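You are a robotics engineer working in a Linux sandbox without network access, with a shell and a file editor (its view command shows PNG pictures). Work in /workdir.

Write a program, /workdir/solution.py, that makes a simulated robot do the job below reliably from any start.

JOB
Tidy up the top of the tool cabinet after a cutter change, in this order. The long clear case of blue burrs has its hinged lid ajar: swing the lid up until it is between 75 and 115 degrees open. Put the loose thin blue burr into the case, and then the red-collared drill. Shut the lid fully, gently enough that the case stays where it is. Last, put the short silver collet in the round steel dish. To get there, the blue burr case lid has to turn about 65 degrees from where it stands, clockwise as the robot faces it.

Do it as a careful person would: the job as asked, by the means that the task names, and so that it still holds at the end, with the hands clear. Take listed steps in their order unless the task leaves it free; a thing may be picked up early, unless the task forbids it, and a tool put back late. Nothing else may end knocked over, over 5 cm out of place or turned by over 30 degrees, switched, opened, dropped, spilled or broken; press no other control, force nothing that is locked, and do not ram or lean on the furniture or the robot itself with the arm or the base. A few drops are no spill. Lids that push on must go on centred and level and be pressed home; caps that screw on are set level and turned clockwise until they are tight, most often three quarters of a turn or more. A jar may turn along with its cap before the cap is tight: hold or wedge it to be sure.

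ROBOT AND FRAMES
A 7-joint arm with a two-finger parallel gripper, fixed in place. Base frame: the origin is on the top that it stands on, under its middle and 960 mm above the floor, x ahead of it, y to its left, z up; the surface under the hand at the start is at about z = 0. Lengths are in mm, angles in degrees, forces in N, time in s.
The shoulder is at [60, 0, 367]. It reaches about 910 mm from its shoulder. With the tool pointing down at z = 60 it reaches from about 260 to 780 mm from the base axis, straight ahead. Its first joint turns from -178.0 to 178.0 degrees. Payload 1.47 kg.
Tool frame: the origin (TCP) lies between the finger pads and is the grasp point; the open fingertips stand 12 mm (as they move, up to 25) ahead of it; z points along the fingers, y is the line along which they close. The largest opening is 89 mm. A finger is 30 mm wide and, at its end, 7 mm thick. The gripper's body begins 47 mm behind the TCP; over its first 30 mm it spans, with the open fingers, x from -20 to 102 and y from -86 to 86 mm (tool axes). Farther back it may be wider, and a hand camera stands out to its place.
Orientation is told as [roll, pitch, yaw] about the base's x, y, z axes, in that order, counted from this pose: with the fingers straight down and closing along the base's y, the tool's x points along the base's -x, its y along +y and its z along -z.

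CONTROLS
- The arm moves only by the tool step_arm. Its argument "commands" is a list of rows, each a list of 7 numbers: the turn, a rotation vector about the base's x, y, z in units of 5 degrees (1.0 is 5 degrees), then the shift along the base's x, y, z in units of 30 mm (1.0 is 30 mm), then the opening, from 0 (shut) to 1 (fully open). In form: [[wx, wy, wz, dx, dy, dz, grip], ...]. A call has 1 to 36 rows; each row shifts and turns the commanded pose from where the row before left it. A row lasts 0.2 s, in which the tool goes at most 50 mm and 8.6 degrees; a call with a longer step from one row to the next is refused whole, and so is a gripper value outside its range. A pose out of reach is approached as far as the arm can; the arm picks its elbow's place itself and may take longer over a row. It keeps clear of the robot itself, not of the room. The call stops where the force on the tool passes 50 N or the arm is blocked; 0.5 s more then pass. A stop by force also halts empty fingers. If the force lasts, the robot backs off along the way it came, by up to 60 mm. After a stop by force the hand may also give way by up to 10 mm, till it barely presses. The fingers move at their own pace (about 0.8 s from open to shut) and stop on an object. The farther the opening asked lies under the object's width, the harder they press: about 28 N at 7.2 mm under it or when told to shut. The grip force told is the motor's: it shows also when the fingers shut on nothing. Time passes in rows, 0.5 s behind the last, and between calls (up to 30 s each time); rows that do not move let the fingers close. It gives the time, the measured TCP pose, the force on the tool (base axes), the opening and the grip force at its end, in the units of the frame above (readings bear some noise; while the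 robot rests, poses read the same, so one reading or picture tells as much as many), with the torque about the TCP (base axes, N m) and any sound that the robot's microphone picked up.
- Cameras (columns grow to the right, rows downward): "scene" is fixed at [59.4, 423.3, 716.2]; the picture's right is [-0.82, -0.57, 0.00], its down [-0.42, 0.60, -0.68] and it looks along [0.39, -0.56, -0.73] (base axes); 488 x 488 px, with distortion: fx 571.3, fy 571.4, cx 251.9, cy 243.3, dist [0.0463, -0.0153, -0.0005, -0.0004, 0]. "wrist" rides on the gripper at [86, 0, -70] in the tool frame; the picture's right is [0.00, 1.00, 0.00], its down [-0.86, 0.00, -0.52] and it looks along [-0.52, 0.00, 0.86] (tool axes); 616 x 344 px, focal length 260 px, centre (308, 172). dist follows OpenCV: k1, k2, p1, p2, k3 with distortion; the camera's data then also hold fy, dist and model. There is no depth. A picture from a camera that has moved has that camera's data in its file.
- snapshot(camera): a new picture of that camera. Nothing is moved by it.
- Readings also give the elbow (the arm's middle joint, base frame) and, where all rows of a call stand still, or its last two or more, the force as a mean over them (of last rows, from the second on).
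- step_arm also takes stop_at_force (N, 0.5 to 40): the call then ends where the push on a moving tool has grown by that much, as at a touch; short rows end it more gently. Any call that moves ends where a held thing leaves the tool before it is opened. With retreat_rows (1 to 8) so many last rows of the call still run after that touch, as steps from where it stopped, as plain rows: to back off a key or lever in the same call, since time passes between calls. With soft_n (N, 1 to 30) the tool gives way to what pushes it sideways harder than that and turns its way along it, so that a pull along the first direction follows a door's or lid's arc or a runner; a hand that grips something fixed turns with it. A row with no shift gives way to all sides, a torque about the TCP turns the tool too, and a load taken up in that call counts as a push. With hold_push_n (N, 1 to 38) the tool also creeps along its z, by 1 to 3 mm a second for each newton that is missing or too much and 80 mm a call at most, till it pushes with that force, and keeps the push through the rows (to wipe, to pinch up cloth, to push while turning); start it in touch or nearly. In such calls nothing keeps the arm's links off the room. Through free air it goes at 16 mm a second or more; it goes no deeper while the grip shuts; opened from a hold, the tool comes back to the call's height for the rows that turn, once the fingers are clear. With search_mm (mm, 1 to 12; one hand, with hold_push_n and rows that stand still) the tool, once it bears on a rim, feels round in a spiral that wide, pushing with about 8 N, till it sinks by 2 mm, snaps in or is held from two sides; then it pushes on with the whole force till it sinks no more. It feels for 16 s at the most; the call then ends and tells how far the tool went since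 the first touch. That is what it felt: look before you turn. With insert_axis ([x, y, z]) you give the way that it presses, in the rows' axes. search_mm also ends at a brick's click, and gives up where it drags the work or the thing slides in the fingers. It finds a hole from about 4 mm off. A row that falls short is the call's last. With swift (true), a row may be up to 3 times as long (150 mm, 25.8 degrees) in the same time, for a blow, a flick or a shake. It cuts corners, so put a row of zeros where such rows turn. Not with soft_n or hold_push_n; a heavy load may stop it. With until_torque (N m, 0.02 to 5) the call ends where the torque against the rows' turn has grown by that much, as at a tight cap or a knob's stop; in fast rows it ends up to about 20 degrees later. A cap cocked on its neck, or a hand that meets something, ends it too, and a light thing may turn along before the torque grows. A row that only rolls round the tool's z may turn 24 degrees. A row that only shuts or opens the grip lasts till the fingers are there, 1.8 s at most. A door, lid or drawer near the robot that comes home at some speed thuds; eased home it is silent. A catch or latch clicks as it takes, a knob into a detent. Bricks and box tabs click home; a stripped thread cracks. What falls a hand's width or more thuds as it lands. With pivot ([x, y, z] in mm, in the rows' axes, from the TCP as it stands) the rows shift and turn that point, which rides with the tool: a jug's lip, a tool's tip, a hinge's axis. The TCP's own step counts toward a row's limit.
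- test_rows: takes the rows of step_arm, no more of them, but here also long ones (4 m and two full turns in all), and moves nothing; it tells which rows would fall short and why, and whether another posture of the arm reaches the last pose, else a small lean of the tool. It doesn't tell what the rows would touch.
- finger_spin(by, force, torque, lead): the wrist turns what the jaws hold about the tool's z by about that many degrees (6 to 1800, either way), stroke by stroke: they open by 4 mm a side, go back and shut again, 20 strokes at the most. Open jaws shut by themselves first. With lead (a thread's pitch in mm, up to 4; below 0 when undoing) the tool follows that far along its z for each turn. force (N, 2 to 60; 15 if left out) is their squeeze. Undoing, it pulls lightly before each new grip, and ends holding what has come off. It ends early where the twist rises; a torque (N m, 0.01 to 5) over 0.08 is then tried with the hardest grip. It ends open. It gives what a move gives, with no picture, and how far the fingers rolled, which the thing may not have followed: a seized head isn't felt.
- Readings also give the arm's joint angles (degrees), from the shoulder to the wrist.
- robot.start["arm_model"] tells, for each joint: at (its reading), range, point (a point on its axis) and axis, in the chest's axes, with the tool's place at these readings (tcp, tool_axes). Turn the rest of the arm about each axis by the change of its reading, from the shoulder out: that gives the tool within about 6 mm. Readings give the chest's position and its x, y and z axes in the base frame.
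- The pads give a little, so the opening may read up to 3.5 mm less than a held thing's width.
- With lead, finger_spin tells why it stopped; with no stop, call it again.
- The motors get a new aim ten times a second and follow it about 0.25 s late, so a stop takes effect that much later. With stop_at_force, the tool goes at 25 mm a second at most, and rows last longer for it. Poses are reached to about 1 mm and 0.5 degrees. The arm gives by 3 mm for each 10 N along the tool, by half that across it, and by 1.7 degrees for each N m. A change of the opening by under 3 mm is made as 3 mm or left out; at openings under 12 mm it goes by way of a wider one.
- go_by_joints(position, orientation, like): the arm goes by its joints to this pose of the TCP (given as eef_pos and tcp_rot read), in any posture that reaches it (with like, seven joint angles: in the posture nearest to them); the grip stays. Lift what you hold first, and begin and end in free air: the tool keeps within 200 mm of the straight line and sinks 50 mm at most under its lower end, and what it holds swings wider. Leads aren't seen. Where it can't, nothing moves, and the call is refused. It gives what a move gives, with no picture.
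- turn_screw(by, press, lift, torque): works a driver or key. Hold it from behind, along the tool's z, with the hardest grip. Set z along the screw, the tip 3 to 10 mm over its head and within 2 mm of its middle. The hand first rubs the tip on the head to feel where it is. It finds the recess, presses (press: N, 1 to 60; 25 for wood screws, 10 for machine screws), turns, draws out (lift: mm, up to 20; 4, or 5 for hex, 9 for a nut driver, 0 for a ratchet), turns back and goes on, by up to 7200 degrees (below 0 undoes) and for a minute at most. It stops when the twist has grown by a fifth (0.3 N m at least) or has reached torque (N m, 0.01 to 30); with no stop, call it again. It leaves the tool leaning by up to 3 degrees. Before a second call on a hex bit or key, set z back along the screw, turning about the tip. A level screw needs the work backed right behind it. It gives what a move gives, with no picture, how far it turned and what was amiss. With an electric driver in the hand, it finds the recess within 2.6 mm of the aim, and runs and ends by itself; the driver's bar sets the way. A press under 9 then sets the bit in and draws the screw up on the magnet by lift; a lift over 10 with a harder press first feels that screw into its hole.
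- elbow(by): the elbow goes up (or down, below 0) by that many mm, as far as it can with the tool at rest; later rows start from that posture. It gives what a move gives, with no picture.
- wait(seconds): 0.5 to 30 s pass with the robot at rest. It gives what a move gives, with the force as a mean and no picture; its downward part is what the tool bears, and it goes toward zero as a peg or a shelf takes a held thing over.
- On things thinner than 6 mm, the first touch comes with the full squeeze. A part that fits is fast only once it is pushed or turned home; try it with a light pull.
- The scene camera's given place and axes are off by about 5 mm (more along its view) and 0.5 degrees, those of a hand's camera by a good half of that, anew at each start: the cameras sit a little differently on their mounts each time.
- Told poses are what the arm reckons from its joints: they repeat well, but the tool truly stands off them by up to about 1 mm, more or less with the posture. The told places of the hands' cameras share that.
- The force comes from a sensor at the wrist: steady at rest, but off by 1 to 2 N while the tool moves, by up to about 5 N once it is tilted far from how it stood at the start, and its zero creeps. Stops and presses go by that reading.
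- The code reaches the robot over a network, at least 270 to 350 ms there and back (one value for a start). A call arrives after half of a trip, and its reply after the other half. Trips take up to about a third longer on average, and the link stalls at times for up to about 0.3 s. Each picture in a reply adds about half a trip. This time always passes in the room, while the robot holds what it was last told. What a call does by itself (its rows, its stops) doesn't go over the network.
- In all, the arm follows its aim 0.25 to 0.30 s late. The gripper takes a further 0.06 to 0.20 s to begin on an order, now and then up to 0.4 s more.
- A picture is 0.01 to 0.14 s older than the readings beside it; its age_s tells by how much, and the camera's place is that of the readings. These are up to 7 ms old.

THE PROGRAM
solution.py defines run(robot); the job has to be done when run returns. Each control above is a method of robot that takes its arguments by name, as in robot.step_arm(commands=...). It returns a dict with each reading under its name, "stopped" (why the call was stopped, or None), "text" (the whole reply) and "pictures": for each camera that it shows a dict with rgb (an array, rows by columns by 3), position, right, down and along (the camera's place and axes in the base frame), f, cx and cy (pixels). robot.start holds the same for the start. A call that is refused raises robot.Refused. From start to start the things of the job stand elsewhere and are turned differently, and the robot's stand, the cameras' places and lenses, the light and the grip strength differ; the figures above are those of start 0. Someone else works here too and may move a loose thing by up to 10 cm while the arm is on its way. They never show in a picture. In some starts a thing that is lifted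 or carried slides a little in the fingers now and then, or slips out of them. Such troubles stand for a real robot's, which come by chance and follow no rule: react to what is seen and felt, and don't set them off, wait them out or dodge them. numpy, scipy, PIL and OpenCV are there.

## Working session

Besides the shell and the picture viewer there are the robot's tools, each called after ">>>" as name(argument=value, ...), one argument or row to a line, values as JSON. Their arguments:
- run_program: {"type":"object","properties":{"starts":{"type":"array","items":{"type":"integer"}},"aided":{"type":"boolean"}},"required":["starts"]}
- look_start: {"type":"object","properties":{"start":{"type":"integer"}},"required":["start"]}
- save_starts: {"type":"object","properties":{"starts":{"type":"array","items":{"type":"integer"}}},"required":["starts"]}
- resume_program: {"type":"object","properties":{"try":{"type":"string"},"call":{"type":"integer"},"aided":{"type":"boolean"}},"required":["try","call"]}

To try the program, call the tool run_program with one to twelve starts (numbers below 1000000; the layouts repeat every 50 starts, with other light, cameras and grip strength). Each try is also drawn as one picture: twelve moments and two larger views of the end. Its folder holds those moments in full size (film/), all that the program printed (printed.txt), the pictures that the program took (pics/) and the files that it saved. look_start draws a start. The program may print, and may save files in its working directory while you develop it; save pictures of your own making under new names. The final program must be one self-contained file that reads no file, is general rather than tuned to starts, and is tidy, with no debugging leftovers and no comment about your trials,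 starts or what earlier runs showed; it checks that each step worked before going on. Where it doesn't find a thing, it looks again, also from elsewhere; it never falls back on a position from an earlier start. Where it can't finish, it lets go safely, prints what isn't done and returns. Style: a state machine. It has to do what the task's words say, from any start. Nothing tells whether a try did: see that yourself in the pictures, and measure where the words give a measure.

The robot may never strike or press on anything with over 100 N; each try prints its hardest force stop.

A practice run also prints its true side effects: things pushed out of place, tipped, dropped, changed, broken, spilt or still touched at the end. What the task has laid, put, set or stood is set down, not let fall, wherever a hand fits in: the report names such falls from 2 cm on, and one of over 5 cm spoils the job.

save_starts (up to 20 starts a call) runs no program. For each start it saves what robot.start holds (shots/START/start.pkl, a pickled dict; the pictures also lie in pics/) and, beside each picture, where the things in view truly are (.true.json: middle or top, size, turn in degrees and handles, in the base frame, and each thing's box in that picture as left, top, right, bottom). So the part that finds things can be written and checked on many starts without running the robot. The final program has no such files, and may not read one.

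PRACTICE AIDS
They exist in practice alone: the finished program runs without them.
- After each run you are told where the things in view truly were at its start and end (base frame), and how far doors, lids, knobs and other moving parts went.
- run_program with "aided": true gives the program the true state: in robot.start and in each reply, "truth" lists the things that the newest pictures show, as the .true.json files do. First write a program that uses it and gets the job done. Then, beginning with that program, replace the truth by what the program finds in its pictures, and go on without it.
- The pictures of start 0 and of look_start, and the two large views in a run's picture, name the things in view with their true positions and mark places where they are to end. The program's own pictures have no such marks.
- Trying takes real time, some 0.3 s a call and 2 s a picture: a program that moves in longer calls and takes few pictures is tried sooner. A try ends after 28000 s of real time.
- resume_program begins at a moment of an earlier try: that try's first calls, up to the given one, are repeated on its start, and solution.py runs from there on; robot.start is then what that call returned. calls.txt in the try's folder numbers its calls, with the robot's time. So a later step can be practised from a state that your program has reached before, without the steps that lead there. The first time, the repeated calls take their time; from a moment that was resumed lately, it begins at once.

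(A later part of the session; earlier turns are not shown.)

```bash
cd /workdir && cat src/job.py
```

```text
# ---------------------------------------------------------------- the job

LOW_Z = 65.0
SAFE_Z = 105.0
LOOK_Z = 130.0
WIDE_Z = 230.0
CARRY_TIP = 26.0
KEEP_OFF_CASE = 100.0
LID_AIM, LID_GOOD, LID_LIMIT = 104.0, (97.0, 112.0), 150.0
HOOK_GAP = 67.0
HOOK_REACH = 46.0

# How a rod is pinched: the tool's facing from the rod's heading, the openings and the shifts along
# the tool's x to choose from, how far the tips press on the mat, and the openings that show a hold.
Pinch = namedtuple("Pinch", "turn gaps shifts press held")
SIDE_PINCH = {
    BURR: Pinch(0.0, (16.0, 13.0), (0.0, 6.0, -6.0, 12.0, -12.0, 18.0, -18.0, 24.0, -24.0), 3.5, (1.0, 5.0)),
    DRILL: Pinch(0.0, (22.0, 16.0), (5.0, 9.0, 0.0, 15.0, -6.0, 21.0, -14.0, -22.0), 0.5, (1.5, 9.0)),
    COLLET: Pinch(0.0, (32.0, 24.0), (0.0, 8.0, -8.0, 14.0, -14.0), -1.2, (6.5, 21.0)),
}
CARRY_PINCH = {
    BURR: Pinch(90.0, (48.0, 45.0), (0.0, 6.0, -6.0), 0.8, (34.0, 41.0)),
    DRILL: SIDE_PINCH[DRILL]._replace(shifts=(5.0, 9.0, 0.0), held=(4.5, 9.0)),
    COLLET: SIDE_PINCH[COLLET],
}
Grasp = namedtuple("Grasp", "cost pose gap")

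STEPS = {
    "open": "open the lid",
    BURR: "put the blue burr in the case",
    DRILL: "put the red-collared drill in the case",
    "shut": "shut the lid",
    COLLET: "put the collet in the dish",
}
MOST_VISITS = 12


def detour(start, goal, centre):
    """Level way points from start to goal that keep off a disc round the centre."""
    a, b = at_height(start, 0) - at_height(centre, 0), at_height(goal, 0) - at_height(centre, 0)
    sweep = wrap(heading_of(b) - heading_of(a))
    ra, rb = (max(np.linalg.norm(v), KEEP_OFF_CASE) for v in (a, b))
    points = []
    for share in np.linspace(0, 1, int(abs(sweep) // 15) + 2):
        if 1 < abs(sweep) < 179:
            s = np.sin(np.radians([sweep * (1 - share), sweep * share, sweep]))
            straight = s[2] / (s[0] / ra + s[1] / rb)
        else:
            straight = {0: ra, 1: rb}.get(share, 0.0)
        points.append(at_height(centre, 0) + max(straight, KEEP_OFF_CASE) * along(heading_of(a) + sweep * share))
    return points + [at_height(goal, 0)]


def twist_limit(spot):
    """How far the camera may be turned from outward; near the robot it must not point at it."""
    return 95.0 if beside_plate(spot, 130.0) else WRIST_RANGE


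def within_reach(spot):
    """The nearest spot that the upright hand can hover over."""
    direction, distance = along(outward(spot)), np.clip(apart(spot, ARM_AXIS), 230.0, 560.0)
    while beside_plate(ARM_AXIS + distance * direction, 70.0):
        distance += 5.0
    return ARM_AXIS + distance * direction


class Job:
    """The state machine: each state is a method that returns the name of the next one."""

    def __init__(self, robot):
        self.robot = robot
        self.hand = Hand(robot)
        self.eyes = Eyes(robot, self.hand)
        self.todo = list(STEPS)
        self.visits = Counter()
        self.places = {}
        self.bed = {}
        self.dish_before = None
        self.rim = self.blocked = np.empty((0, 3))
        self.view = None
        self.held = None
        self.held_as = None
        self.mat = 0.0

    def run(self):
        state = "survey"
        while state:
            if self.todo and state != "choose":
                self.visits[state, self.todo[0]] += 1
                if self.visits[state, self.todo[0]] > MOST_VISITS:
                    state = "finish"
            try:
                state = getattr(self, state)()
            except (Trouble, self.robot.Refused) as trouble:
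                print(f"{state}: {trouble}")
                state = None if state == "finish" else "recover"
        for step in self.todo:
            print("Not done:", STEPS[step])
        if not self.todo:
            print("Done.")

    # ---- states

    def survey(self):
        self.glance(CASE, DISH, BURR, DRILL, COLLET)
        self.start_over(self.places.get(CASE, self.hand.pose))
        self.glance(*[kind for kind in (CASE, DISH, BURR, DRILL, COLLET) if kind not in self.places])
        return "choose"

    def choose(self):
        if not self.todo:
            return "finish"
        return {"open": "open_lid", "shut": "shut_lid"}.get(self.todo[0], "pick")

    def open_lid(self):
        case = self.study_case()
        if LID_GOOD[0] <= case.lid <= LID_GOOD[1]:
            return self.tick("open")
        if case.lid > LID_LIMIT:
            return "finish"
        if case.lid > LID_AIM:
            self.push_lid(case, LID_AIM + 4)
            self.hand.rise(SAFE_Z)
        else:
            self.hook_lid(case)
        return "open_lid"

    def pick(self):
        kind = self.todo[0]
        if kind == COLLET and self.dish_before is None:
            self.dish_before = self.study_dish()
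        rod = self.locate(kind)
        self.note_neighbours(kind)
        if self.plan_grasp(kind, rod, CARRY_PINCH[kind]) is None:
            return "make_room"
        if not self.take(kind, CARRY_PINCH[kind]):
            return "pick"
        self.hand.move(raised(self.hand.aim, self.mat + CARRY_TIP + tip_length(self.hand.gap)), step=7.0)
        return "lay_in_dish" if kind == COLLET else "lay_in_case"

    def make_room(self):
        """Slides and turns a rod on the mat to where it can be pinched as its goal needs it."""
        kind, hand = self.todo[0], self.hand
        if self.take(kind, SIDE_PINCH[kind]):
            hand.move(raised(hand.aim, self.mat + tip_length(hand.gap) + 2), step=3.0)
            goal, self.places[kind] = self.way_out(kind)
            hand.feel(goal, force=5.0, step=4.0)
            self.let_go()
            self.blocked = np.empty((0, 3))
        return "pick"

    def lay_in_case(self):
        kind, hand = self.todo[0], self.hand
        across, forward = self.free_slot(kind)
        case = self.places[CASE]
        facing = self.facing_in_case(kind, self.held_as.heading)
        self.carry(case.world([across, 65.0, 0.0]), facing)
        if self.eyes.find(CASE, self.eyes.wrist(), self.places, 5.0) is None:
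            self.look_again_at_case()
            return "lay_in_case"

        def over_slot(rod, height):
            point = case.world([across, forward, self.mat + height])
            return pose_by([rod.x, 0.0, tip_length(hand.gap)], point, facing)

        hand.move(over_slot(self.held_as, CARRY_TIP), step=12.0)
        self.check_hold()
        rod = self.eyes.in_hand(kind, self.eyes.wrist(), self.held_as)
        hand.move(over_slot(rod, CARRY_TIP), over_slot(rod, WALL_HEIGHT + 1.5), step=4.0)
        self.let_go()
        return "check_case"

    def check_case(self):
        kind = self.todo[0]
        case = self.locate(CASE)
        inside = self.eyes.in_case(kind, self.view, case)
        if inside is None:
            return "pick"
        self.bed[kind] = inside
        del self.places[kind]
        return self.tick(kind)

    def shut_lid(self):
        case, hand = self.locate(CASE), self.hand
        if case.lid > LID_LIMIT:
            return "finish"
        if case.lid > 12:
            self.push_lid(case, 10.0)
        else:
            self.travel(pose(case.world([0.0, 10.0, SAFE_Z]), easiest(case.heading, case, 180)), 0.0)
            hand.move(raised(hand.aim, SHUT_HEIGHT + 12 + tip_length(0)))
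        home = self.mat + SHUT_HEIGHT + tip_length(0)
        clicked = "click" in hand.text
        for force in (3.0, 8.0):
            hand.feel(raised(hand.aim, home - 6), force, step=1.0)
            clicked = clicked or "click" in hand.text
            if clicked:
                break
        level = hand.pose[2] < home + 1.0
        hand.rise(SAFE_Z)
        if (clicked or level) and self.locate(CASE).lid < 6:
            return self.tick("shut")
        raise Trouble("the lid is not shut")

    def lay_in_dish(self):
        hand, dish = self.hand, self.places[DISH]
        twist = 0.0 if beside_plate(dish, 160.0) else np.clip(hand.pose[5] - outward(hand.pose), -90, 90)
        facing = outward(dish) + twist
        toward = at_height(dish, 0) - at_height(hand.pose, 0)
        self.carry(at_height(dish, 0) - toward * min(1.0, 30.0 / np.linalg.norm(toward)), facing)
        dish = self.eyes.find(DISH, self.eyes.wrist(), self.places, 40.0)
        if dish is None:
            raise Trouble("the dish is not where it was")
        self.places[DISH] = dish
        lean = 8.0 if apart(dish, ARM_AXIS) < 170 else 0.0
        spot = [0.0, 0.0, tip_length(hand.gap)]
        hand.move(pose_by(spot, at_height(dish, self.mat + CARRY_TIP), facing, pitch=lean), step=12.0)
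        hand.feel(pose_by(spot, at_height(dish, self.mat + 8.0 + lean / 4), facing, pitch=lean), step=3.0)
        self.let_go()
        return "check_dish"

    def check_dish(self):
        return self.tick(COLLET) if area_added(self.dish_before, self.study_dish()) > 35 else "pick"

    def recover(self):
        """Sets down what is held and starts afresh, with a look whether it has reached its goal anyway."""
        carried = self.held is not None
        self.put_down()
        self.start_over(self.hand.pose)
        if carried:
            return "check_dish" if self.todo[0] == COLLET else "check_case"
        return "choose"

    def finish(self):
        self.put_down()
        self.hand.rise(WIDE_Z)
        return None

    def tick(self, step):
        self.todo.remove(step)
        self.blocked = np.empty((0, 3))
        return "choose"

    # ---- finding things

    def start_over(self, spot):
        """Brings the arm high up into its easiest posture, near a spot."""
        hand = self.hand
        hand.rise(WIDE_Z)
        home = pose(at_height(ARM_AXIS + 400 * along(outward(spot)), WIDE_Z), outward(spot))
        try:
            hand.unwind(home)
        except self.robot.Refused:
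            hand.move(home)

    def glance(self, *kinds):
        """Takes rough places of things from the scene camera."""
        if kinds:
            self.places.update(self.eyes.survey(kinds, self.places))

    def travel(self, q, gap=None):
        self.hand.rise(SAFE_Z)
        over = raised(q, max(q[2], SAFE_Z))
        self.hand.move(*([over] if q[2] >= SAFE_Z else [over, q]), gap=gap)

    def look_at(self, spot, z=LOOK_Z, twist=None):
        spot = within_reach(spot)
        if twist is None:
            twist = np.clip(self.hand.pose[5] - outward(self.hand.pose), -90, 90)
        self.travel(pose(at_height(spot, z), outward(spot) + twist), FULL_GAP)
        self.view = self.eyes.wrist()
        return self.view

    def lookouts(self, kind):
        """Spots, heights and twists of the wrist to look from, the likeliest first."""
        if kind in self.places:
            yield self.places[kind], LOOK_Z, None
            yield self.places[kind], WIDE_Z, 0.0
        self.glance(kind)
        if kind in self.places:
            yield self.places[kind], LOOK_Z, 60.0
        if self.places:
            middle = np.mean([place[:2] for place in self.places.values()], axis=0)
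            for angle in range(0, 360, 60):
                yield at_height(middle, 0) + 150 * along(angle), WIDE_Z, 0.0
        for angle in (0, 35, 70, -35, -70, -105):
            yield ARM_AXIS + 380 * along(angle), WIDE_Z + 60, 0.0

    def locate(self, kind):
        """Finds a thing with the wrist camera, from close above it."""
        for spot, z, twist in self.lookouts(kind):
            found = self.eyes.search(kind, self.look_at(spot, z, twist), self.places)
            if found is not None and (z > LOOK_Z or apart(within_reach(found), self.hand.pose) > 35):
                found = self.eyes.search(kind, self.look_at(found), {**self.places, kind: found})
            if found is not None:
                self.places[kind] = found
                return found
        raise Trouble(f"the {kind} is not found")

    def note_neighbours(self, kind):
        """Measures what lies close to a rod in the latest picture."""
        rod = self.places[kind]
        self.rim = rim_near(self.view, rod)
        for other in [k for k in self.places if k not in (kind, CASE) and apart(self.places[k], rod) < 110]:
            self.places[other] = self.eyes.find(other, self.view, self.places, 25.0) or self.places[other]

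    def study_case(self):
        """Measures the case; the first time from several sides, which also tells how the camera sits."""
        case = self.locate(CASE)
        if not self.eyes.calibrated:
            views = [self.view] + [self.look_at(case, z, twist) for z, twist in ((110, -80), (190, 0), (110, 80))]
            self.places[CASE] = self.eyes.calibrate(views, case)
        return self.places[CASE]

    def study_dish(self):
        """Maps the dish's floor, always from the same side, so that the steel mirrors the same."""
        view = self.look_at(self.locate(DISH), twist=0.0)
        self.places[DISH] = self.eyes.find(DISH, view, self.places, 10.0) or self.places[DISH]
        return dish_oddness(view, self.places[DISH])

    def look_again_at_case(self):
        """Measures the case anew from where the hand is, low over the mat and with a rod in it."""
        case = self.eyes.search(CASE, self.eyes.wrist(), self.places)
        if case is None or apart(case, self.places[CASE]) < 3:
            raise Trouble("the case is not as it was left")
        self.places[CASE] = case._replace(lid=self.places[CASE].lid)

    # ---- the lid

    def hook_lid(self, case):
        """Slips one slanted finger pad under the lid's edge and leads it round the hinge."""
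        hand = self.hand
        nearest = easiest(case.heading, case, 180)
        facings = [f for f in (nearest, easiest(nearest + 180, case)) if abs(f - outward(case)) < 130]
        for slant, pitch, facing in product((45.0, 39.0, 33.0), (0.0, 18.0, -18.0), facings):
            before, arc, after = self.hook_path(case, facing, slant, pitch)
            if not hand.reaches(*before, *arc[::5], arc[-1], *after):
                continue
            hand.move(*before, gap=HOOK_GAP)
            if self.eyes.find(CASE, self.eyes.wrist(), self.places, 4.0) is None:
                hand.move(*before[::-1])
            else:
                hand.move(*arc, step=5.0)
                hand.move(*after, step=15.0)
            return
        raise Trouble("the lid's edge is out of reach")

    def hook_path(self, case, facing, slant, pitch):
        side = 1 if abs(wrap(facing - case.heading)) < 90 else -1
        tip = [0.0, -side * HOOK_GAP / 2, tip_length(HOOK_GAP)]

        def tip_at(angle, back=0.0):
            point = on_lid(angle, 0.0, HOOK_REACH, 0.0) + back * np.array([0.0, *along(slant)[[1, 0]]])
            return pose_by(tip, case.world(point), facing, -side * slant, pitch)

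        first, last = case.lid - 8, LID_AIM + 10
        ready = tip_at(first, 22.0)
        upright = pose(at_height(case, LOOK_Z), facing)
        before = [upright, raised(ready, LOOK_Z), ready]
        arc = [tip_at(angle) for angle in np.linspace(first, last, int((last - first) / 3) + 2)]
        after = [tip_at(last - 8), raised(tip_at(last - 8), LOOK_Z), upright]
        return before, arc, after

    def push_lid(self, case, to):
        """Pushes the lid's back with the shut fingertips, round the hinge and down to this angle."""
        facing = easiest(case.heading, case, 180)

        def tip_at(angle, back=0.0):
            face, edge = (on_lid(angle, 0.0, reach, LID_FACES[1]) for reach in (HOOK_REACH - 1, LID_SPAN[1]))
            point = [0.0, min(face[1], edge[1]) - FINGER[0, 2] - back, self.mat + face[2] + tip_length(0)]
            return pose(case.world(point), facing)

        entry = tip_at(case.lid, 18.0)
        self.travel(raised(entry, SAFE_Z), 0.0)
        if self.eyes.find(CASE, self.eyes.wrist(), self.places, 5.0) is None:
            raise Trouble("the case has moved")
        self.hand.move(entry, step=15.0)
        angles = np.linspace(case.lid, to, int((case.lid - to) / 3) + 2)
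        self.hand.move(*[tip_at(angle) for angle in angles], step=4.0)

    # ---- picking and placing

    def obstacles(self, kind):
        others = [body_points(other, place) for other, place in self.places.items() if other != kind]
        return np.vstack([self.blocked, self.rim, *others])

    def facing_in_case(self, kind, held_heading):
        """The facing that lays a rod along the others, tip forward; None if the wrist cannot.

        The burr may lie either way round, but the drill's collar only fits in front of the rack.
        """
        case = self.places[CASE]
        facing = easiest(case.heading + 90 - held_heading, case)
        if abs(facing - outward(case)) < WRIST_RANGE:
            return facing
        return easiest(facing, case, 180) if kind == BURR else None

    def plan_grasp(self, kind, rod, pinch, keep_facing=None):
        """The best pinch that keeps the fingers clear of the neighbours and suits the goal, or None."""
        points, options = self.obstacles(kind), []
        points = points[np.linalg.norm(points[:, :2] - rod[:2], axis=1) < 90]
        for flip in (0.0, 180.0):
            facing = easiest(rod.heading + pinch.turn + flip, rod)
            twist = abs(facing - outward(rod))
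            if twist > twist_limit(rod):
                continue
            if kind != COLLET and pinch is CARRY_PINCH[kind]:
                laid = self.facing_in_case(kind, rod.heading - facing)
                if laid is None:
                    continue
                backward = abs(wrap(laid + rod.heading - facing - self.places[CASE].heading - 90)) > 90
                twist = max(twist, abs(laid - outward(self.places[CASE]))) + 150 * backward
            cost = twist / 90 + 5 * (keep_facing is not None and abs(facing - keep_facing) > 45)
            for (i, gap), (j, shift) in product(enumerate(pinch.gaps), enumerate(pinch.shifts)):
                q = pose(at_height(rod, self.mat + tip_length(gap)) + shift * along(rod.heading + pinch.turn), facing)
                room = clearance(q, gap, points)
                if room > 2.5:
                    options.append(Grasp(cost + i + 0.5 * j - min(room, 8.0), q, gap))
        return min(options, key=lambda grasp: grasp.cost, default=None)

    def way_out(self, kind):
        """The least shift and turn of the held rod that leave it easy to pinch: the hand's pose and the rod's."""
        rod, start, points = self.places[kind], self.hand.aim, self.obstacles(kind)
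        lever = at_height(rod, 0) - at_height(start, 0)

        def rod_at(q):
            middle = q[:3] + turned(q[5] - start[5]) @ lever
            return Place(middle[0], middle[1], rod.heading + q[5] - start[5])

        def room(q):
            return min(clearance(q, 14.0, points), cdist(body_points(kind, rod_at(q))[:, :2], points[:, :2]).min())

        options = []
        for distance, angle, turn in product((10, 25, 40, 65), range(0, 360, 30), (0, -45, 45, -90, 90)):
            goal = start + [*(distance * along(angle)), 0, 0, turn]
            if abs(goal[5] - outward(goal)) > twist_limit(goal) or beside_plate(goal, 70.0):
                continue
            if min(room(q) for q in np.linspace(start, goal, 9)[1:]) >= min(room(start) - 0.5, 3.0):
                grasp = self.plan_grasp(kind, rod_at(goal), CARRY_PINCH[kind])
                if grasp is not None:
                    options.append((distance / 20 + abs(turn) / 60 + 2 * grasp.cost, goal))
        if not options:
            raise Trouble(f"there is no room round the {kind}")
        goal = min(options, key=lambda option: option[0])[1]
        return goal, rod_at(goal)

    def take(self, kind, pinch):
        """Looks twice more on the way down to a rod, feels for the mat and shuts; tells whether it holds."""
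        hand = self.hand
        grasp = self.plan_grasp(kind, self.places[kind], pinch)
        if grasp is None:
            raise Trouble(f"there is no room for the fingers round the {kind}")
        self.travel(raised(grasp.pose, SAFE_Z), grasp.gap)
        for z in (SAFE_Z, LOW_Z):
            if z < SAFE_Z:
                hand.move(raised(grasp.pose, z), gap=grasp.gap, step=20.0)
            view, before = self.eyes.wrist(), self.places[kind]
            if kind == COLLET and z < SAFE_Z:
                rod = before if self.eyes.glints(view, before) else None
            else:
                rod = self.eyes.find(kind, view, self.places, 25.0)
            if rod is None:
                return False
            self.places[kind] = rod
            grasp = self.plan_grasp(kind, rod, pinch, hand.pose[5])
            if grasp is None or apart(rod, before) > 8 or abs(grasp.pose[5] - hand.pose[5]) > 60:
                return False
        self.feel_for_mat(grasp)
        hand.shift([0.0, 0.0, -pinch.press])
        self.held = pinch
        hand.shut()
        if not pinch.held[0] < hand.gap < pinch.held[1]:
            self.let_go()
            return False
        middle = Place(*hand.aim[[0, 1, 5]]).local(at_height(rod, 0))
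        self.held_as = Place(middle[0], 0.0, 90 * np.round(wrap(rod.heading - hand.aim[5]) / 90))
        return True

    def feel_for_mat(self, grasp):
        """Lowers the open fingers till they touch; where they land on something else, the spot is avoided."""
        hand = self.hand
        hand.move(raised(grasp.pose, LOW_Z), raised(grasp.pose, grasp.pose[2] + 24), gap=grasp.gap, step=15.0)
        touched = (hand.feel(raised(grasp.pose, grasp.pose[2] + 5), step=3.0)
                   or hand.feel(raised(grasp.pose, grasp.pose[2] - 6)))
        if touched and hand.tip_height() < 2.5:
            self.mat = hand.tip_height()
            return
        ends = [hand.pose[:3] + side * (grasp.gap / 2 + 9) * along(hand.pose[5] + 90) for side in (-1, 1)]
        self.blocked = np.vstack([self.blocked, *[at_height(end, 1.0) for end in ends]])
        raise Trouble("the fingers did not come down on the mat")

    def free_slot(self, kind):
        """Where in the case a rod is to lie: across the bed, and forward of the case's middle."""
        if kind == BURR:
            return FREE_BED[0] + 5.5, 1.0
        burr = self.bed[BURR].x
        if burr < 30:
            return (max(burr + 1.5, FREE_BED[0]) + FREE_BED[1]) / 2, -0.5
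        return FREE_BED[0] + 5.5, -0.5

    def carry(self, goal, facing):
        """Takes the held thing low over the mat and round the case to the goal."""
        hand = self.hand
        points = detour(hand.pose, goal, self.places[CASE])
        lengths = np.cumsum([0.0] + [apart(a, b) for a, b in zip(points, points[1:])])
        shares = lengths / lengths[-1] if lengths[-1] > 1 else np.linspace(0, 1, len(points))
        start = hand.aim
        hand.move(*[pose(at_height(p, start[2]), start[5] + s * (facing - start[5])) for p, s in zip(points, shares)],
                  step=22.0)
        self.check_hold()

    def check_hold(self):
        if not self.held.held[0] < self.hand.gap < self.held.held[1]:
            raise Trouble("the fingers are empty")

    def let_go(self):
        self.hand.set_gap(max(self.hand.gap + 6, 14.0))
        self.held = None
        self.hand.shift([0.0, 0.0, 16.0], step=6.0)
        self.hand.rise(SAFE_Z)

    def put_down(self):
        """Sets whatever the fingers still hold down on what is under it."""
        if self.held is None:
            return
        self.places[self.todo[0]] = Place(*self.hand.pose[:2])
        if self.hand.gap > 1:
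            self.hand.feel(raised(self.hand.aim, self.mat + tip_length(self.hand.gap) + 1), step=3.0)
        self.let_go()


def run(robot):
    Job(robot).run()
```

```bash
cd /workdir && cat src/see.py
```

```text
# ---------------------------------------------------------------- pictures


def blur(image, sigma):
    return cv2.GaussianBlur(image, (0, 0), sigma)


def mean_of(values, axis=-1):
    """The mean of what is in sight; NaN where less than a third is."""
    seen = np.isfinite(values)
    mean = np.where(seen, values, 0).sum(axis) / np.maximum(seen.sum(axis), 1)
    return np.where(seen.mean(axis) > 1 / 3, mean, np.nan)


def peaks(score, points, spacing, least, most):
    """The points of a map at which the score is highest, best first."""
    score = np.nan_to_num(score, nan=-9.0).astype(np.float32)
    rows, columns = np.nonzero((score >= cv2.dilate(score, np.ones((spacing, spacing)))) & (score > least))
    return [points[rows[i], columns[i]] for i in np.argsort(-score[rows, columns])[:most]]


def climb(score, start, steps, rounds):
    """Pattern search for the highest score, with steps that halve."""
    best = np.array(start, float)
    pattern = np.array(list(product(*[(0, -1, 1, -2, 2) if step else (0,) for step in steps]))) * steps
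    for i in range(rounds):
        trials = best + pattern / 2 ** i
        best = trials[np.nan_to_num(score(trials), nan=-9.0).argmax()]
    return best


class View:
    """A picture with its camera. Light is the log of the brightness, warmth that of red against blue-green."""

    def __init__(self, picture, mount, grey):
        self.picture, self.mount, self.grey = picture, mount, grey
        red, green, blue = np.moveaxis(picture["rgb"].astype(np.float32) + 10, 2, 0)
        self.light = blur(np.log((red + green + blue) / 3), 0.6)
        self.warmth = blur(np.log(2 * red / (green + blue)), 0.7)
        self.hidden = np.zeros(red.shape, np.uint8)
        self.focus = np.array([picture["f"], picture.get("fy", picture["f"])])
        self.centre = np.array([picture["cx"], picture["cy"]])

    def camera(self, mount=None):
        """The camera's place and axes, corrected by a shift and a turn in its own axes."""
        mount = self.mount if mount is None else mount
        axes = np.column_stack([self.picture[name] for name in ("right", "down", "along")])
        return (self.picture["position"] + axes @ mount[:3],
                axes @ Rotation.from_rotvec(mount[3:], degrees=True).as_matrix())

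    def project(self, points, mount=None):
        position, axes = self.camera(mount)
        ray = (np.asarray(points, float) - position) @ axes
        flat = np.clip(ray[..., :2] / np.maximum(ray[..., 2:], 1.0), -3, 3)
        k1, k2 = self.picture.get("dist", (0.0, 0.0))[:2]
        square = np.minimum((flat ** 2).sum(-1, keepdims=True), 1.0)
        return self.centre + self.focus * flat * (1 + k1 * square + k2 * square ** 2)

    def scale(self, point):
        """Pixels to a millimetre at this point."""
        return self.focus[0] / np.linalg.norm(point - self.camera()[0])

    def read(self, image, pixels):
        """The image between its pixels; NaN outside it and behind the fingers."""
        where = np.moveaxis(pixels[..., ::-1], -1, 0)
        hidden = map_coordinates(self.hidden, where, order=0)
        return np.where(hidden, np.nan, map_coordinates(image, where, order=1, cval=np.nan))

    def sample(self, image, points):
        return self.read(image, self.project(points))

    def without(self, bodies, margin=3):
        """The same view with convex bodies, each given by points, blanked out."""
        mask = np.zeros_like(self.hidden)
        for points in bodies:
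            cv2.fillConvexPoly(mask, cv2.convexHull(np.rint(self.project(points)).astype(np.int32)), 1)
        other = copy(self)
        other.hidden = self.hidden | cv2.dilate(mask, np.ones((2 * margin + 1, 2 * margin + 1)))
        return other


def finger_bodies(q, gap):
    for side in (-1, 1):
        levels = [[[x * half_x, side * (gap / 2 + y), tip_length(gap) - up] for x in (-1, 1) for y in (0, thick)]
                  for up, half_x, thick in FINGER]
        for low, high in zip(levels, levels[1:]):
            yield q[:3] + np.array(low + high) @ tool_axes(q).T


def bodies_of(kind, place):
    if kind == CASE:
        return list(case_boxes(place))
    points = body_points(kind, place)
    return [np.vstack([points, points * [1, 1, 0]])]


def grid(centre, radius, cell, z):
    steps = np.arange(-radius, radius + cell, cell)
    x, y = np.meshgrid(centre[0] + steps, centre[1] + steps)
    return np.dstack([x, y, np.full_like(x, z)])


def ring(centre, radius, z, count=36):
    return np.array([at_height(centre, z) + radius * along(a) for a in np.linspace(0, 360, count, endpoint=False)])


def smooth(chart, sigma):
    """Blurs a map that has holes."""
    seen = np.isfinite(chart)
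    weight = blur(seen.astype(np.float32), sigma)
    return np.where(seen, blur(np.where(seen, chart, 0).astype(np.float32), sigma) / np.maximum(weight, 1e-3), np.nan)


def around(chart, cells, count):
    """For each of so many directions, the map as it is that many cells away."""
    for angle in np.linspace(0, 360, count, endpoint=False):
        yield angle, np.roll(chart, -np.rint(cells * along(angle)[[1, 0]]).astype(int), (0, 1))


def bareness(view, spot, radius):
    """The share of a ring round a spot that looks like the plain grey mat."""
    points = ring(spot, radius, 0.0)
    warmth, light = (view.sample(image, points) for image in (view.warmth, view.light))
    seen = np.isfinite(light)
    return np.mean((np.abs(warmth[seen] - view.grey) < 0.14) & (light[seen] < 5.2)) if seen.sum() > 8 else 0.0


# ---------------------------------------------------------------- the case, by its outline

Outline = namedtuple("Outline", "pixels normals ends")


def outline_of(view, case, spacing):
    """Pixels along the case's outline, their outward normals, and the two corners that each lies between."""
    corners = view.project(np.vstack(case_boxes(case)))
    hulls = [cv2.convexHull(corners[i:i + 8].astype(np.float32), returnPoints=False).ravel() + i for i in (0, 8)]
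    sides = []
    for hull in hulls:
        ends = np.column_stack([hull, np.roll(hull, -1)])
        run = corners[ends[:, 1]] - corners[ends[:, 0]]
        length = np.linalg.norm(run, axis=1) + 1e-6
        sides.append((ends, run, length, run[:, ::-1] * [1, -1] / length[:, None]))
    parts = []
    for (ends, run, length, normals), (other_ends, _, _, other_normals) in (sides, sides[::-1]):
        distance = np.arange(spacing / 2, min(length.sum(), 1500), spacing)
        side = np.searchsorted(np.cumsum(length), distance)
        share = 1 - (np.cumsum(length)[side] - distance) / length[side]
        pixels = corners[ends[side, 0]] + share[:, None] * run[side]
        free = ((pixels[:, None] - corners[other_ends[:, 0]]) * other_normals).sum(-1).max(1) > 0
        parts.append((pixels[free], normals[side][free], ends[side][free]))
    return Outline(*map(np.concatenate, zip(*parts)))


def guess_case(view, spot, headings):
    """For each heading and lid angle, where near a spot a blurred outline fits best: rows of score and pose."""
    scale = view.scale(at_height(spot, 0))
    sigma = max(2.2 * scale, 1.2)
    light = smooth(np.where(view.hidden, np.nan, view.light), sigma)
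    slopes = [np.pad(np.nan_to_num(slope) * sigma * 2.5, 1) for slope in np.gradient(light)]
    places = grid(spot, 21.0, 3.5, 0.0).reshape(-1, 3)
    shifts = view.project(places) - view.project(at_height(spot, 0))
    guesses = []
    for heading, lid in product(headings, range(0, 176, 15)):
        line = outline_of(view, Place(spot[0], spot[1], heading, lid), 5 * scale)
        pixels = np.clip(np.rint(line.pixels + shifts[:, None]).astype(int) + 1, 0, np.add(light.shape[::-1], 1))
        where = pixels[..., 1], pixels[..., 0]
        drop = -slopes[1][where] * line.normals[:, 0] - slopes[0][where] * line.normals[:, 1]
        score = np.tanh(drop / 0.3).mean(1)
        guesses.append([score.max(), *places[score.argmax(), :2], heading, lid])
    return np.array(guesses)


def distinct(guesses, most):
    """The best guesses that differ clearly in heading or lid angle."""
    chosen = []
    for guess in (Place(*row[1:]) for row in guesses[np.argsort(-guesses[:, 0])]):
        if all(abs(wrap(guess.heading - other.heading)) > 25 or abs(guess.lid - other.lid) > 20 for other in chosen):
            chosen.append(guess)
        if len(chosen) == most:
            break
    return chosen


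def edges_near(view, case, reach):
    """Where the light falls off most steeply across the outline, and by how much."""
    line = outline_of(view, case, 2.0)
    offsets = np.arange(-reach - 0.75, reach + 0.8, 0.25)
    profile = view.read(view.light, line.pixels[:, None] + offsets[:, None] * line.normals[:, None])
    seen = np.isfinite(profile).all(1)
    drop = profile[seen, :-6] - profile[seen, 6:]
    steepest = offsets[3:-3][drop.argmax(1)]
    return line.pixels[seen] + steepest[:, None] * line.normals[seen], line.ends[seen], drop.max(1), seen.mean()


def off_outline(view, case, pixels, ends, mount=None):
    corners = view.project(np.vstack(case_boxes(case)), mount)
    run, rest = corners[ends[:, 1]] - corners[ends[:, 0]], pixels - corners[ends[:, 0]]
    return (run[:, 1] * rest[:, 0] - run[:, 0] * rest[:, 1]) / (np.linalg.norm(run, axis=1) + 1e-6)


def fit_case(views, case, reaches, mount=None, lid_free=True):
    """Fits the case's outline to the views; with a mount, also how the camera sits, which is written to it."""
    for reach in reaches:
        found = [(view, *edges_near(view, case, reach)[:3]) for view in views]

        def misfit(values):
            trial = None if mount is None else values[4:]
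            parts = [off_outline(view, Place(*values[:4]), pixels, ends, trial) * np.minimum(drop / 0.15, 1).clip(0)
                     for view, pixels, ends, drop in found]
            parts.append((values[:4] - case) * [0.1, 0.1, 0.1, 0.05 if lid_free else 200.0])
            if mount is not None:
                parts += [trial * np.repeat([0.03, 0.8], 3)] * 40
            return np.concatenate(parts)

        values = least_squares(misfit, np.r_[case, [] if mount is None else mount], loss="soft_l1", f_scale=0.4).x
        case = Place(*values[:4])
        if mount is not None:
            mount[:] = values[4:]
    return case


def case_fit(view, case, slack=1.1):
    """The share of the visible outline that has an edge on it, and the share that is visible."""
    pixels, ends, drop, seen = edges_near(view, case, np.ceil(slack + 0.5))
    return np.sum((np.abs(off_outline(view, case, pixels, ends)) < slack) & (drop > 0.05)) / max(len(drop), 1), seen


def evidence(view, case):
    """The length of outline, in pixels, that lies on edges, less a toll for the rest."""
    return 2 * np.sum(np.tanh(edges_near(view, case, 1.0)[2].clip(0) / 0.15) - 0.4)


def swing_lid(view, case):
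    """The case with the lid angle that the picture speaks for most."""
    best = max((case._replace(lid=lid) for lid in np.arange(0, 176, 2.0)), key=lambda trial: evidence(view, trial))
    return fit_case([view], best, (2, 2))


def case_spots(view, centre, radius):
    """Bright patches of about the case's size, those with a blue tinge first."""
    points = grid(centre, radius + 70, 3.0, 12.0)
    light, warmth = (view.sample(image, points) for image in (view.light, view.warmth))
    inside, outside = smooth(light, 4.0), smooth(light, 1.5)
    contrast = mean_of(np.array([np.tanh((inside - other) / 0.2) for _, other in around(outside, 22, 16)]), 0)
    tinge = np.tanh((smooth(warmth, 8.0) - smooth(warmth, 3.0)) / 0.03)
    score = smooth(contrast + 0.25 * tinge, 2.0)
    return [spot for spot in peaks(score, points, 21, 0.4, 12) if apart(spot, centre) < radius]


def find_case(view, spot, headings, known):
    """The best fitting case near a spot."""
    starts = distinct(guess_case(view, spot, headings), 5)
    fits = [fit_case([view], guess, (5, 3, 2, 2)) for guess in starts]
    if known:
        fits += [fit_case([view], known, reaches) for reaches in ((5, 3, 2, 2), (2, 2))]
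    fits.sort(key=lambda case: -evidence(view, case))
    fits = [case for case in fits + [swing_lid(view, case) for case in fits[:2]] if -8 < case.lid < 185]
    return max(fits, key=lambda case: evidence(view, case) + 100 * case_fit(view, case)[0], default=starts[0])


# ---------------------------------------------------------------- burr and drill, by their collars

Look = namedtuple("Look", "warm collar shank flutes")
LOOKS = {BURR: Look(-1.0, (-1.3, 3.7), (-17.0, -4.0), (6.0, 17.0)), DRILL: Look(1.0, (5.2, 13.8), (-17.0, 2.0), None)}


class RodFit:
    """Scores poses [x, y, heading] of a rod, with x and y those of its collar."""

    def __init__(self, view, kind, z):
        self.view, self.look, self.z = view, LOOKS[kind], z
        self.middle = np.mean(self.look.collar)
        self.tint = view.warmth * self.look.warm

    def lines(self, image, poses, span, offsets):
        """The image along lines beside the rod's axis: poses by offsets by places along the span."""
        s, t = np.meshgrid(np.linspace(*span, 7) - self.middle, offsets)
        x, y, angle = (column[:, None, None] for column in np.atleast_2d(poses).T)
        c, n = np.cos(np.radians(angle)), np.sin(np.radians(angle))
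        return self.view.sample(image, np.stack([x + s * c - t * n, y + s * n + t * c, 0 * x + 0 * s + self.z], -1))

    def collar(self, poses):
        rear, front = self.look.collar
        core = mean_of(self.lines(self.tint, poses, (rear + 0.3, front - 0.3), (-2.2, -1.1, 0, 1.1, 2.2)).mean(1))
        beside = mean_of(self.lines(self.tint, poses, (rear - 2, front + 2), (-6.0, 6.0)))
        behind = mean_of(self.lines(self.tint, poses, (rear - 7, rear - 3), (-1.5, 1.5)).mean(1))
        return core, np.fmax(np.fmax(*beside.T), behind)

    def ridge(self, image, poses, span):
        left, middle, right = np.moveaxis(self.lines(image, poses, span, (-3.3, 0.0, 3.3)), 1, 0)
        return middle - (left + right) / 2, np.abs(left - right) / 2

    def shank(self, poses):
        height, step = self.ridge(self.view.light, poses, self.look.shank)
        return np.nan_to_num(mean_of(np.tanh(((height if self.look.warm > 0 else np.abs(height)) - step) / 0.5)))

    def flutes(self, poses):
        if self.look.flutes is None:
            return 0.0
        height, step = self.ridge(self.tint, poses, self.look.flutes)
        return np.nan_to_num(mean_of(height - step))

    def score(self, poses):
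        rear = self.look.collar[0]
        shoulder = np.nan_to_num(mean_of(self.lines(self.tint, poses, (rear - 2.5, rear - 0.5), (-2, 0, 2)).mean(1)))
        return 2 * self.collar(poses)[0] - shoulder * (self.look.warm < 0) + self.flutes(poses) + 0.5 * self.shank(poses)

    def fit(self, spot, headings):
        """The rod with its collar near a spot, how much its colour stands out, and how much its shaft does."""
        poses = np.array([[spot[0] + dx, spot[1] + dy, heading]
                          for dx in (-1.5, 0, 1.5) for dy in (-1.5, 0, 1.5) for heading in headings])
        best = climb(self.score, poses[np.nan_to_num(self.score(poses), nan=-9.0).argmax()], [0.7, 0.7, 3.0], 3)
        core, surround = self.collar(best)
        place = Place(*(at_height(best, 0) - self.middle * along(best[2]))[:2], best[2])
        return place, float(np.nan_to_num(core - surround)[0]), float((self.shank(best) + self.flutes(best))[0])


def rod_candidates(view, kind, centre, radius):
    """Rods of this kind near a spot, each with a measure of how clearly it shows."""
    fitter = RodFit(view, kind, RODS[kind].radius)
    points = grid(centre, radius + 25, 1.0 if radius < 200 else 1.6, fitter.z)
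    tint = view.sample(fitter.tint, points)
    cell = points[0, 1, 0] - points[0, 0, 0]
    core, wide = smooth(tint, 1.5 / cell), smooth(tint, 2.0 / cell)
    beside = np.sort(np.nan_to_num([other for _, other in around(wide, 11 / cell, 12)], nan=-9.0), 0)[-3]
    for spot in peaks(core - np.maximum(beside, view.grey * fitter.look.warm), points, 9, 0.08, 25):
        place, colour, shaft = fitter.fit(spot, range(0, 360, 8))
        if colour > 0.1 and shaft > 0.05 and apart(place, centre) < radius:
            yield min(colour, 0.6) + min(shaft, 0.4), place


# ---------------------------------------------------------------- collet, dish and rim

DISH_CELL = 0.7


def oddness(view, points, width):
    """How far the light stands out from the median over so many cells round it."""
    light = view.sample(view.light, points)
    filled = np.where(np.isfinite(light), light, np.nan_to_num(mean_of(light.ravel()), nan=4.0))
    median = cv2.medianBlur(np.clip((filled - 2.2) * 70, 0, 255).astype(np.uint8), width) / 70 + 2.2
    return light - median


def collet_candidates(view, centre, radius):
    """Small grey blobs that stand alone, each with a measure of how clearly it shows."""
    cell = 1.0 if radius < 200 else 1.6
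    points = grid(centre, radius + 30, cell, RODS[COLLET].radius)
    shine = oddness(view, points, int(14 / cell) * 2 + 1)
    odd = np.minimum(np.maximum(shine, -0.5 * shine), 0.5)
    beside = np.nan_to_num([other for _, other in around(smooth(odd, 2.0 / cell), 19 / cell, 32)]).max(0)
    score = smooth(odd, 3.0 / cell) - 1.2 * beside
    for spot in peaks(score, points, 15, 0.0, 25):
        close = np.linalg.norm(points - spot, axis=2) < 14
        weight = np.nan_to_num(np.clip(np.maximum(shine - 0.08, -shine - 0.45)[close], 0, 0.12))
        if weight.sum() * cell ** 2 < 2 or apart(spot, centre) > radius:
            continue
        middle = np.average(points[close], 0, weight)
        spread, axes = np.linalg.eigh(np.cov(points[close][:, :2].T, aweights=weight))
        colour = np.abs(mean_of(view.sample(view.warmth, ring(middle, 2.5, middle[2], 8))) - view.grey)
        if spread[0] > 1.8 and colour < 0.16:
            in_sight = np.isfinite(odd[close]).mean()
            yield float(np.nanmax(score[close]) * in_sight ** 2), Place(middle[0], middle[1], heading_of(axes[:, 1]))


def dish_candidates(view, centre, radius):
    """Circles of the size of the dish's rim, each with the share of it that shows an edge."""
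    cell = 1.5 if radius < 200 else 2.0
    points = grid(centre, radius + 55, cell, DISH_HEIGHT)
    down, right = np.gradient(smooth(view.sample(view.light, points), 0.7))
    votes = []
    for (angle, dx), (_, dy) in zip(*(around(slope, DISH_RADIUS / cell, 48) for slope in (right, down))):
        c, s = along(angle)[:2]
        votes.append(np.tanh((np.abs(dx * c + dy * s) - 2 * np.abs(dy * c - dx * s)) / 0.04))
    votes = np.array(votes)
    score = mean_of(votes, 0) * np.minimum(np.isfinite(votes).mean(0) / 0.7, 1)
    for spot in peaks(score, points, 21, 0.1, 6):
        if apart(spot, centre) < radius:
            yield float(score[(points == spot).all(2)][0]), Place(spot[0], spot[1])


def dish_oddness(view, dish):
    """A map of how much stands out on the dish's floor."""
    points = grid(dish, 45.0, DISH_CELL, 4.0)
    floor = np.linalg.norm(points[..., :2] - dish[:2], axis=2) < 33
    return np.abs(np.nan_to_num(oddness(view, points, 37))) * floor


def area_added(before, after):
    """The area of the dish's floor that is covered in one map and was bare in an earlier one."""
    return np.sum((after > 0.1) & (cv2.dilate(before, np.ones((7, 7))) < 0.07)) * DISH_CELL ** 2


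def rim_near(view, rod):
    """Points of the cabinet's blue rim near a rod."""
    points = grid(rod, 90, 1.5, 0.0)
    blue = np.all([view.sample(view.warmth, points + [0, 0, z]) < view.grey - 0.13 for z in (1.0, RIM_HEIGHT - 1)], 0)
    local = np.abs(rod.local(points))
    blue &= (local[..., 0] > 22) | (local[..., 1] > 5)
    _, labels, stats, _ = cv2.connectedComponentsWithStats(cv2.morphologyEx(np.uint8(blue), cv2.MORPH_OPEN, np.ones((2, 2))))
    long = np.flatnonzero(np.hypot(*stats[:, 2:4].T) > 30)[1:]
    return points[np.isin(labels, long)] + [0, 0, RIM_HEIGHT]


# ---------------------------------------------------------------- the eyes

CLEAR_ENOUGH = {BURR: 0.5, DRILL: 0.5, COLLET: 0.06, DISH: 0.55}


def grey_round(views, case):
    """The warmth of the mat round the case."""
    points = np.vstack([ring(case, radius, 0.0) for radius in (70, 85, 100)])
    return float(np.nanmedian([view.sample(view.warmth, points) for view in views]))


class Eyes:
    """Takes pictures and finds the things in them."""

    def __init__(self, robot, hand):
        self.robot, self.hand = robot, hand
        self.mount = np.zeros(6)
        self.calibrated = False
        self.grey = {"wrist": 0.03, "scene": 0.03}

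    def view(self, camera, mount):
        return View(self.robot.snapshot(camera=camera)["pictures"][camera], mount, self.grey[camera])

    def wrist(self):
        view = self.view("wrist", self.mount)
        return view.without(finger_bodies(self.hand_in(view), self.hand.gap), 3 if self.calibrated else 8)

    def hand_in(self, view):
        """The hand's pose at the moment of a wrist picture."""
        return pose_by(CAMERA_AT, view.picture["position"], *self.hand.pose[[5, 3, 4]])

    def calibrate(self, views, case):
        """Measures the case from several sides, and with it how the wrist camera sits on its mount."""
        headings = [case.heading + flip + turn for flip in (0, 180) for turn in (-6, 0, 6)]
        fits = []
        for guess in distinct(np.mean([guess_case(view, case, headings) for view in views], axis=0), 4):
            mount = np.zeros(6)
            for view in views:
                view.mount = mount
            fit = fit_case(views, guess, (12, 9, 6, 4, 3, 2, 2), mount)
            fits.append((np.mean([case_fit(view, fit)[0] for view in views]), fit, tuple(mount)))
        share, case, self.mount[:] = max(fits)
        if share < 0.75:
            self.mount[:] = 0.0
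            raise Trouble("the views of the case do not agree")
        for view in views:
            view.mount = self.mount
        self.grey["wrist"] = grey_round(views, case)
        self.calibrated = True
        return case

    def survey(self, kinds, places):
        """Rough places of these things, from the scene camera."""
        view, seen = self.view("scene", np.zeros(6)), {}
        for kind in kinds:
            found = self.anywhere(kind, view, ARM_AXIS + [240, 0, 0], 560.0, {**places, **seen}, 12.0)
            if found is not None:
                seen[kind] = found
                if kind == CASE:
                    view.grey = self.grey["scene"] = grey_round([view], found)
        return seen

    def search(self, kind, view, places):
        """Looks for a thing all over a wrist picture."""
        position, axes = view.camera()
        centre = position - axes[:, 2] * position[2] / axes[2, 2]
        return self.anywhere(kind, view, centre, 0.95 * position[2], places, 3.0)

    def anywhere(self, kind, view, centre, radius, places, margin):
        near = places.get(kind)
        if kind == CASE:
            return self.case_anywhere(view, centre, radius, near)
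        if near is None and places:
            near = np.mean([place[:2] for place in places.values()], axis=0)
        return self.likeliest(kind, view, centre, radius, places, margin, near)

    def case_anywhere(self, view, centre, radius, near):
        headings = near.heading + np.arange(-40, 41, 10) if self.calibrated else range(0, 360, 10)
        best, found = 0.5, None
        for spot in ([near] if near else []) + case_spots(view, centre, radius)[:4]:
            if best > 0.75 or beside_plate(spot, 10.0):
                continue
            case = find_case(view, spot, headings, near if self.calibrated else None)
            share, seen = case_fit(view, case, 1.1 if self.calibrated else 2.0)
            quality = share * min(1.0, seen / 0.6) * min(1.0, bareness(view, case, 68.0) / 0.7)
            if quality > best:
                best, found = quality, case
        return found

    def likeliest(self, kind, view, centre, radius, places, margin, near):
        if kind == DISH:
            candidates = dish_candidates(view, centre, radius)
        elif kind == COLLET:
            bodies = [body for k, place in places.items() if k != kind for body in bodies_of(k, place)]
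            view = view.without(bodies, int(margin * view.scale(at_height(centre, 0))) + 1)
            candidates = collet_candidates(view, centre, radius)
        else:
            candidates = rod_candidates(view, kind, centre, radius)
        best, found = -np.inf, None
        for score, place in candidates:
            if score < CLEAR_ENOUGH[kind] or beside_plate(place, 10.0):
                continue
            if kind != DISH and CASE in places and np.all(np.abs(places[CASE].local(at_height(place, 0))[:2]) < CASE_HALF):
                continue
            bare = bareness(view, place, 60.0 if kind == DISH else 26.0)
            score += 0.3 * bare - (0.0 if near is None else apart(place, near) / 1000)
            if bare > 0.4 and score > best:
                best, found = score, place
        return found

    def find(self, kind, view, places, radius):
        """Looks for a thing close to where it is thought to be."""
        near = places[kind]
        if kind == CASE:
            case = fit_case([view], near, (4, 2, 2), lid_free=False)
            share, seen = case_fit(view, case, 2.0)
            return case if share > 0.45 and seen > 0.15 and apart(case, near) < radius else None
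        return self.likeliest(kind, view, near, radius, places, 3.0, near)

    def glints(self, view, collet):
        """Whether something still shines where the collet lay."""
        odd = oddness(view, grid(collet, 25.0, 1.0, RODS[COLLET].radius), 29)[16:-16, 16:-16]
        return np.sum(np.abs(np.nan_to_num(odd)) > 0.2) > 8

    def in_hand(self, kind, view, guess):
        """Where a held rod is, in the hand's level axes; the guess stands where the rod does not show well."""
        q, view = self.hand_in(view), copy(view)
        view.hidden = np.zeros_like(view.hidden)
        frame = Place(q[0], q[1], q[5])
        fitter = RodFit(view, kind, q[2] - tip_length(self.hand.gap) + RODS[kind].radius)
        steps = np.arange(-24, 24, 0.25)
        if kind == BURR:
            line = frame.world([[x, fitter.middle * np.sign(guess.heading), 0] for x in steps])
            poses = np.column_stack([line[:, :2], np.full(len(line), q[5] + guess.heading)])
            best = np.nan_to_num(fitter.score(poses), nan=-9.0).argmax()
            core, surround = fitter.collar(poses[best])
            return guess._replace(x=steps[best]) if (core - surround)[0] > 0.15 else guess
        tint = view.sample(fitter.tint, frame.world([[[x, y, fitter.z] for y in (-1, 0, 1)] for x in steps])).mean(1)
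        tint = np.nan_to_num(tint - view.grey)
        window = np.abs(steps - steps[np.convolve(tint, np.ones(55), "same").argmax()]) < 11
        red = steps[window & (tint > 0.2)]
        if tint.max() < 0.5 or not 10 < np.ptp(red) < 19:
            return guess
        x = red.mean() - fitter.middle * along(guess.heading)[0]
        return guess._replace(x=x - np.clip((x - guess.x) / 2, -3.5, 3.5))

    def in_case(self, kind, view, case):
        """Where a rod's collar lies in the free part of the case, in the case's axes; or None."""
        fitter = RodFit(view, kind, BED_HEIGHT + RODS[kind].radius)
        spots = np.array([[x, y, 0] for x in np.arange(FREE_BED[0] + 3.5, FREE_BED[1], 0.5) for y in range(-20, 21)])
        poses = np.column_stack([case.world(spots)[:, :2], np.full(len(spots), case.heading + 90)])
        tint = np.nan_to_num(fitter.collar(poses)[0] - view.grey * fitter.look.warm)
        return Place(*spots[tint.argmax(), :2]) if tint.max() > 0.25 else None
```

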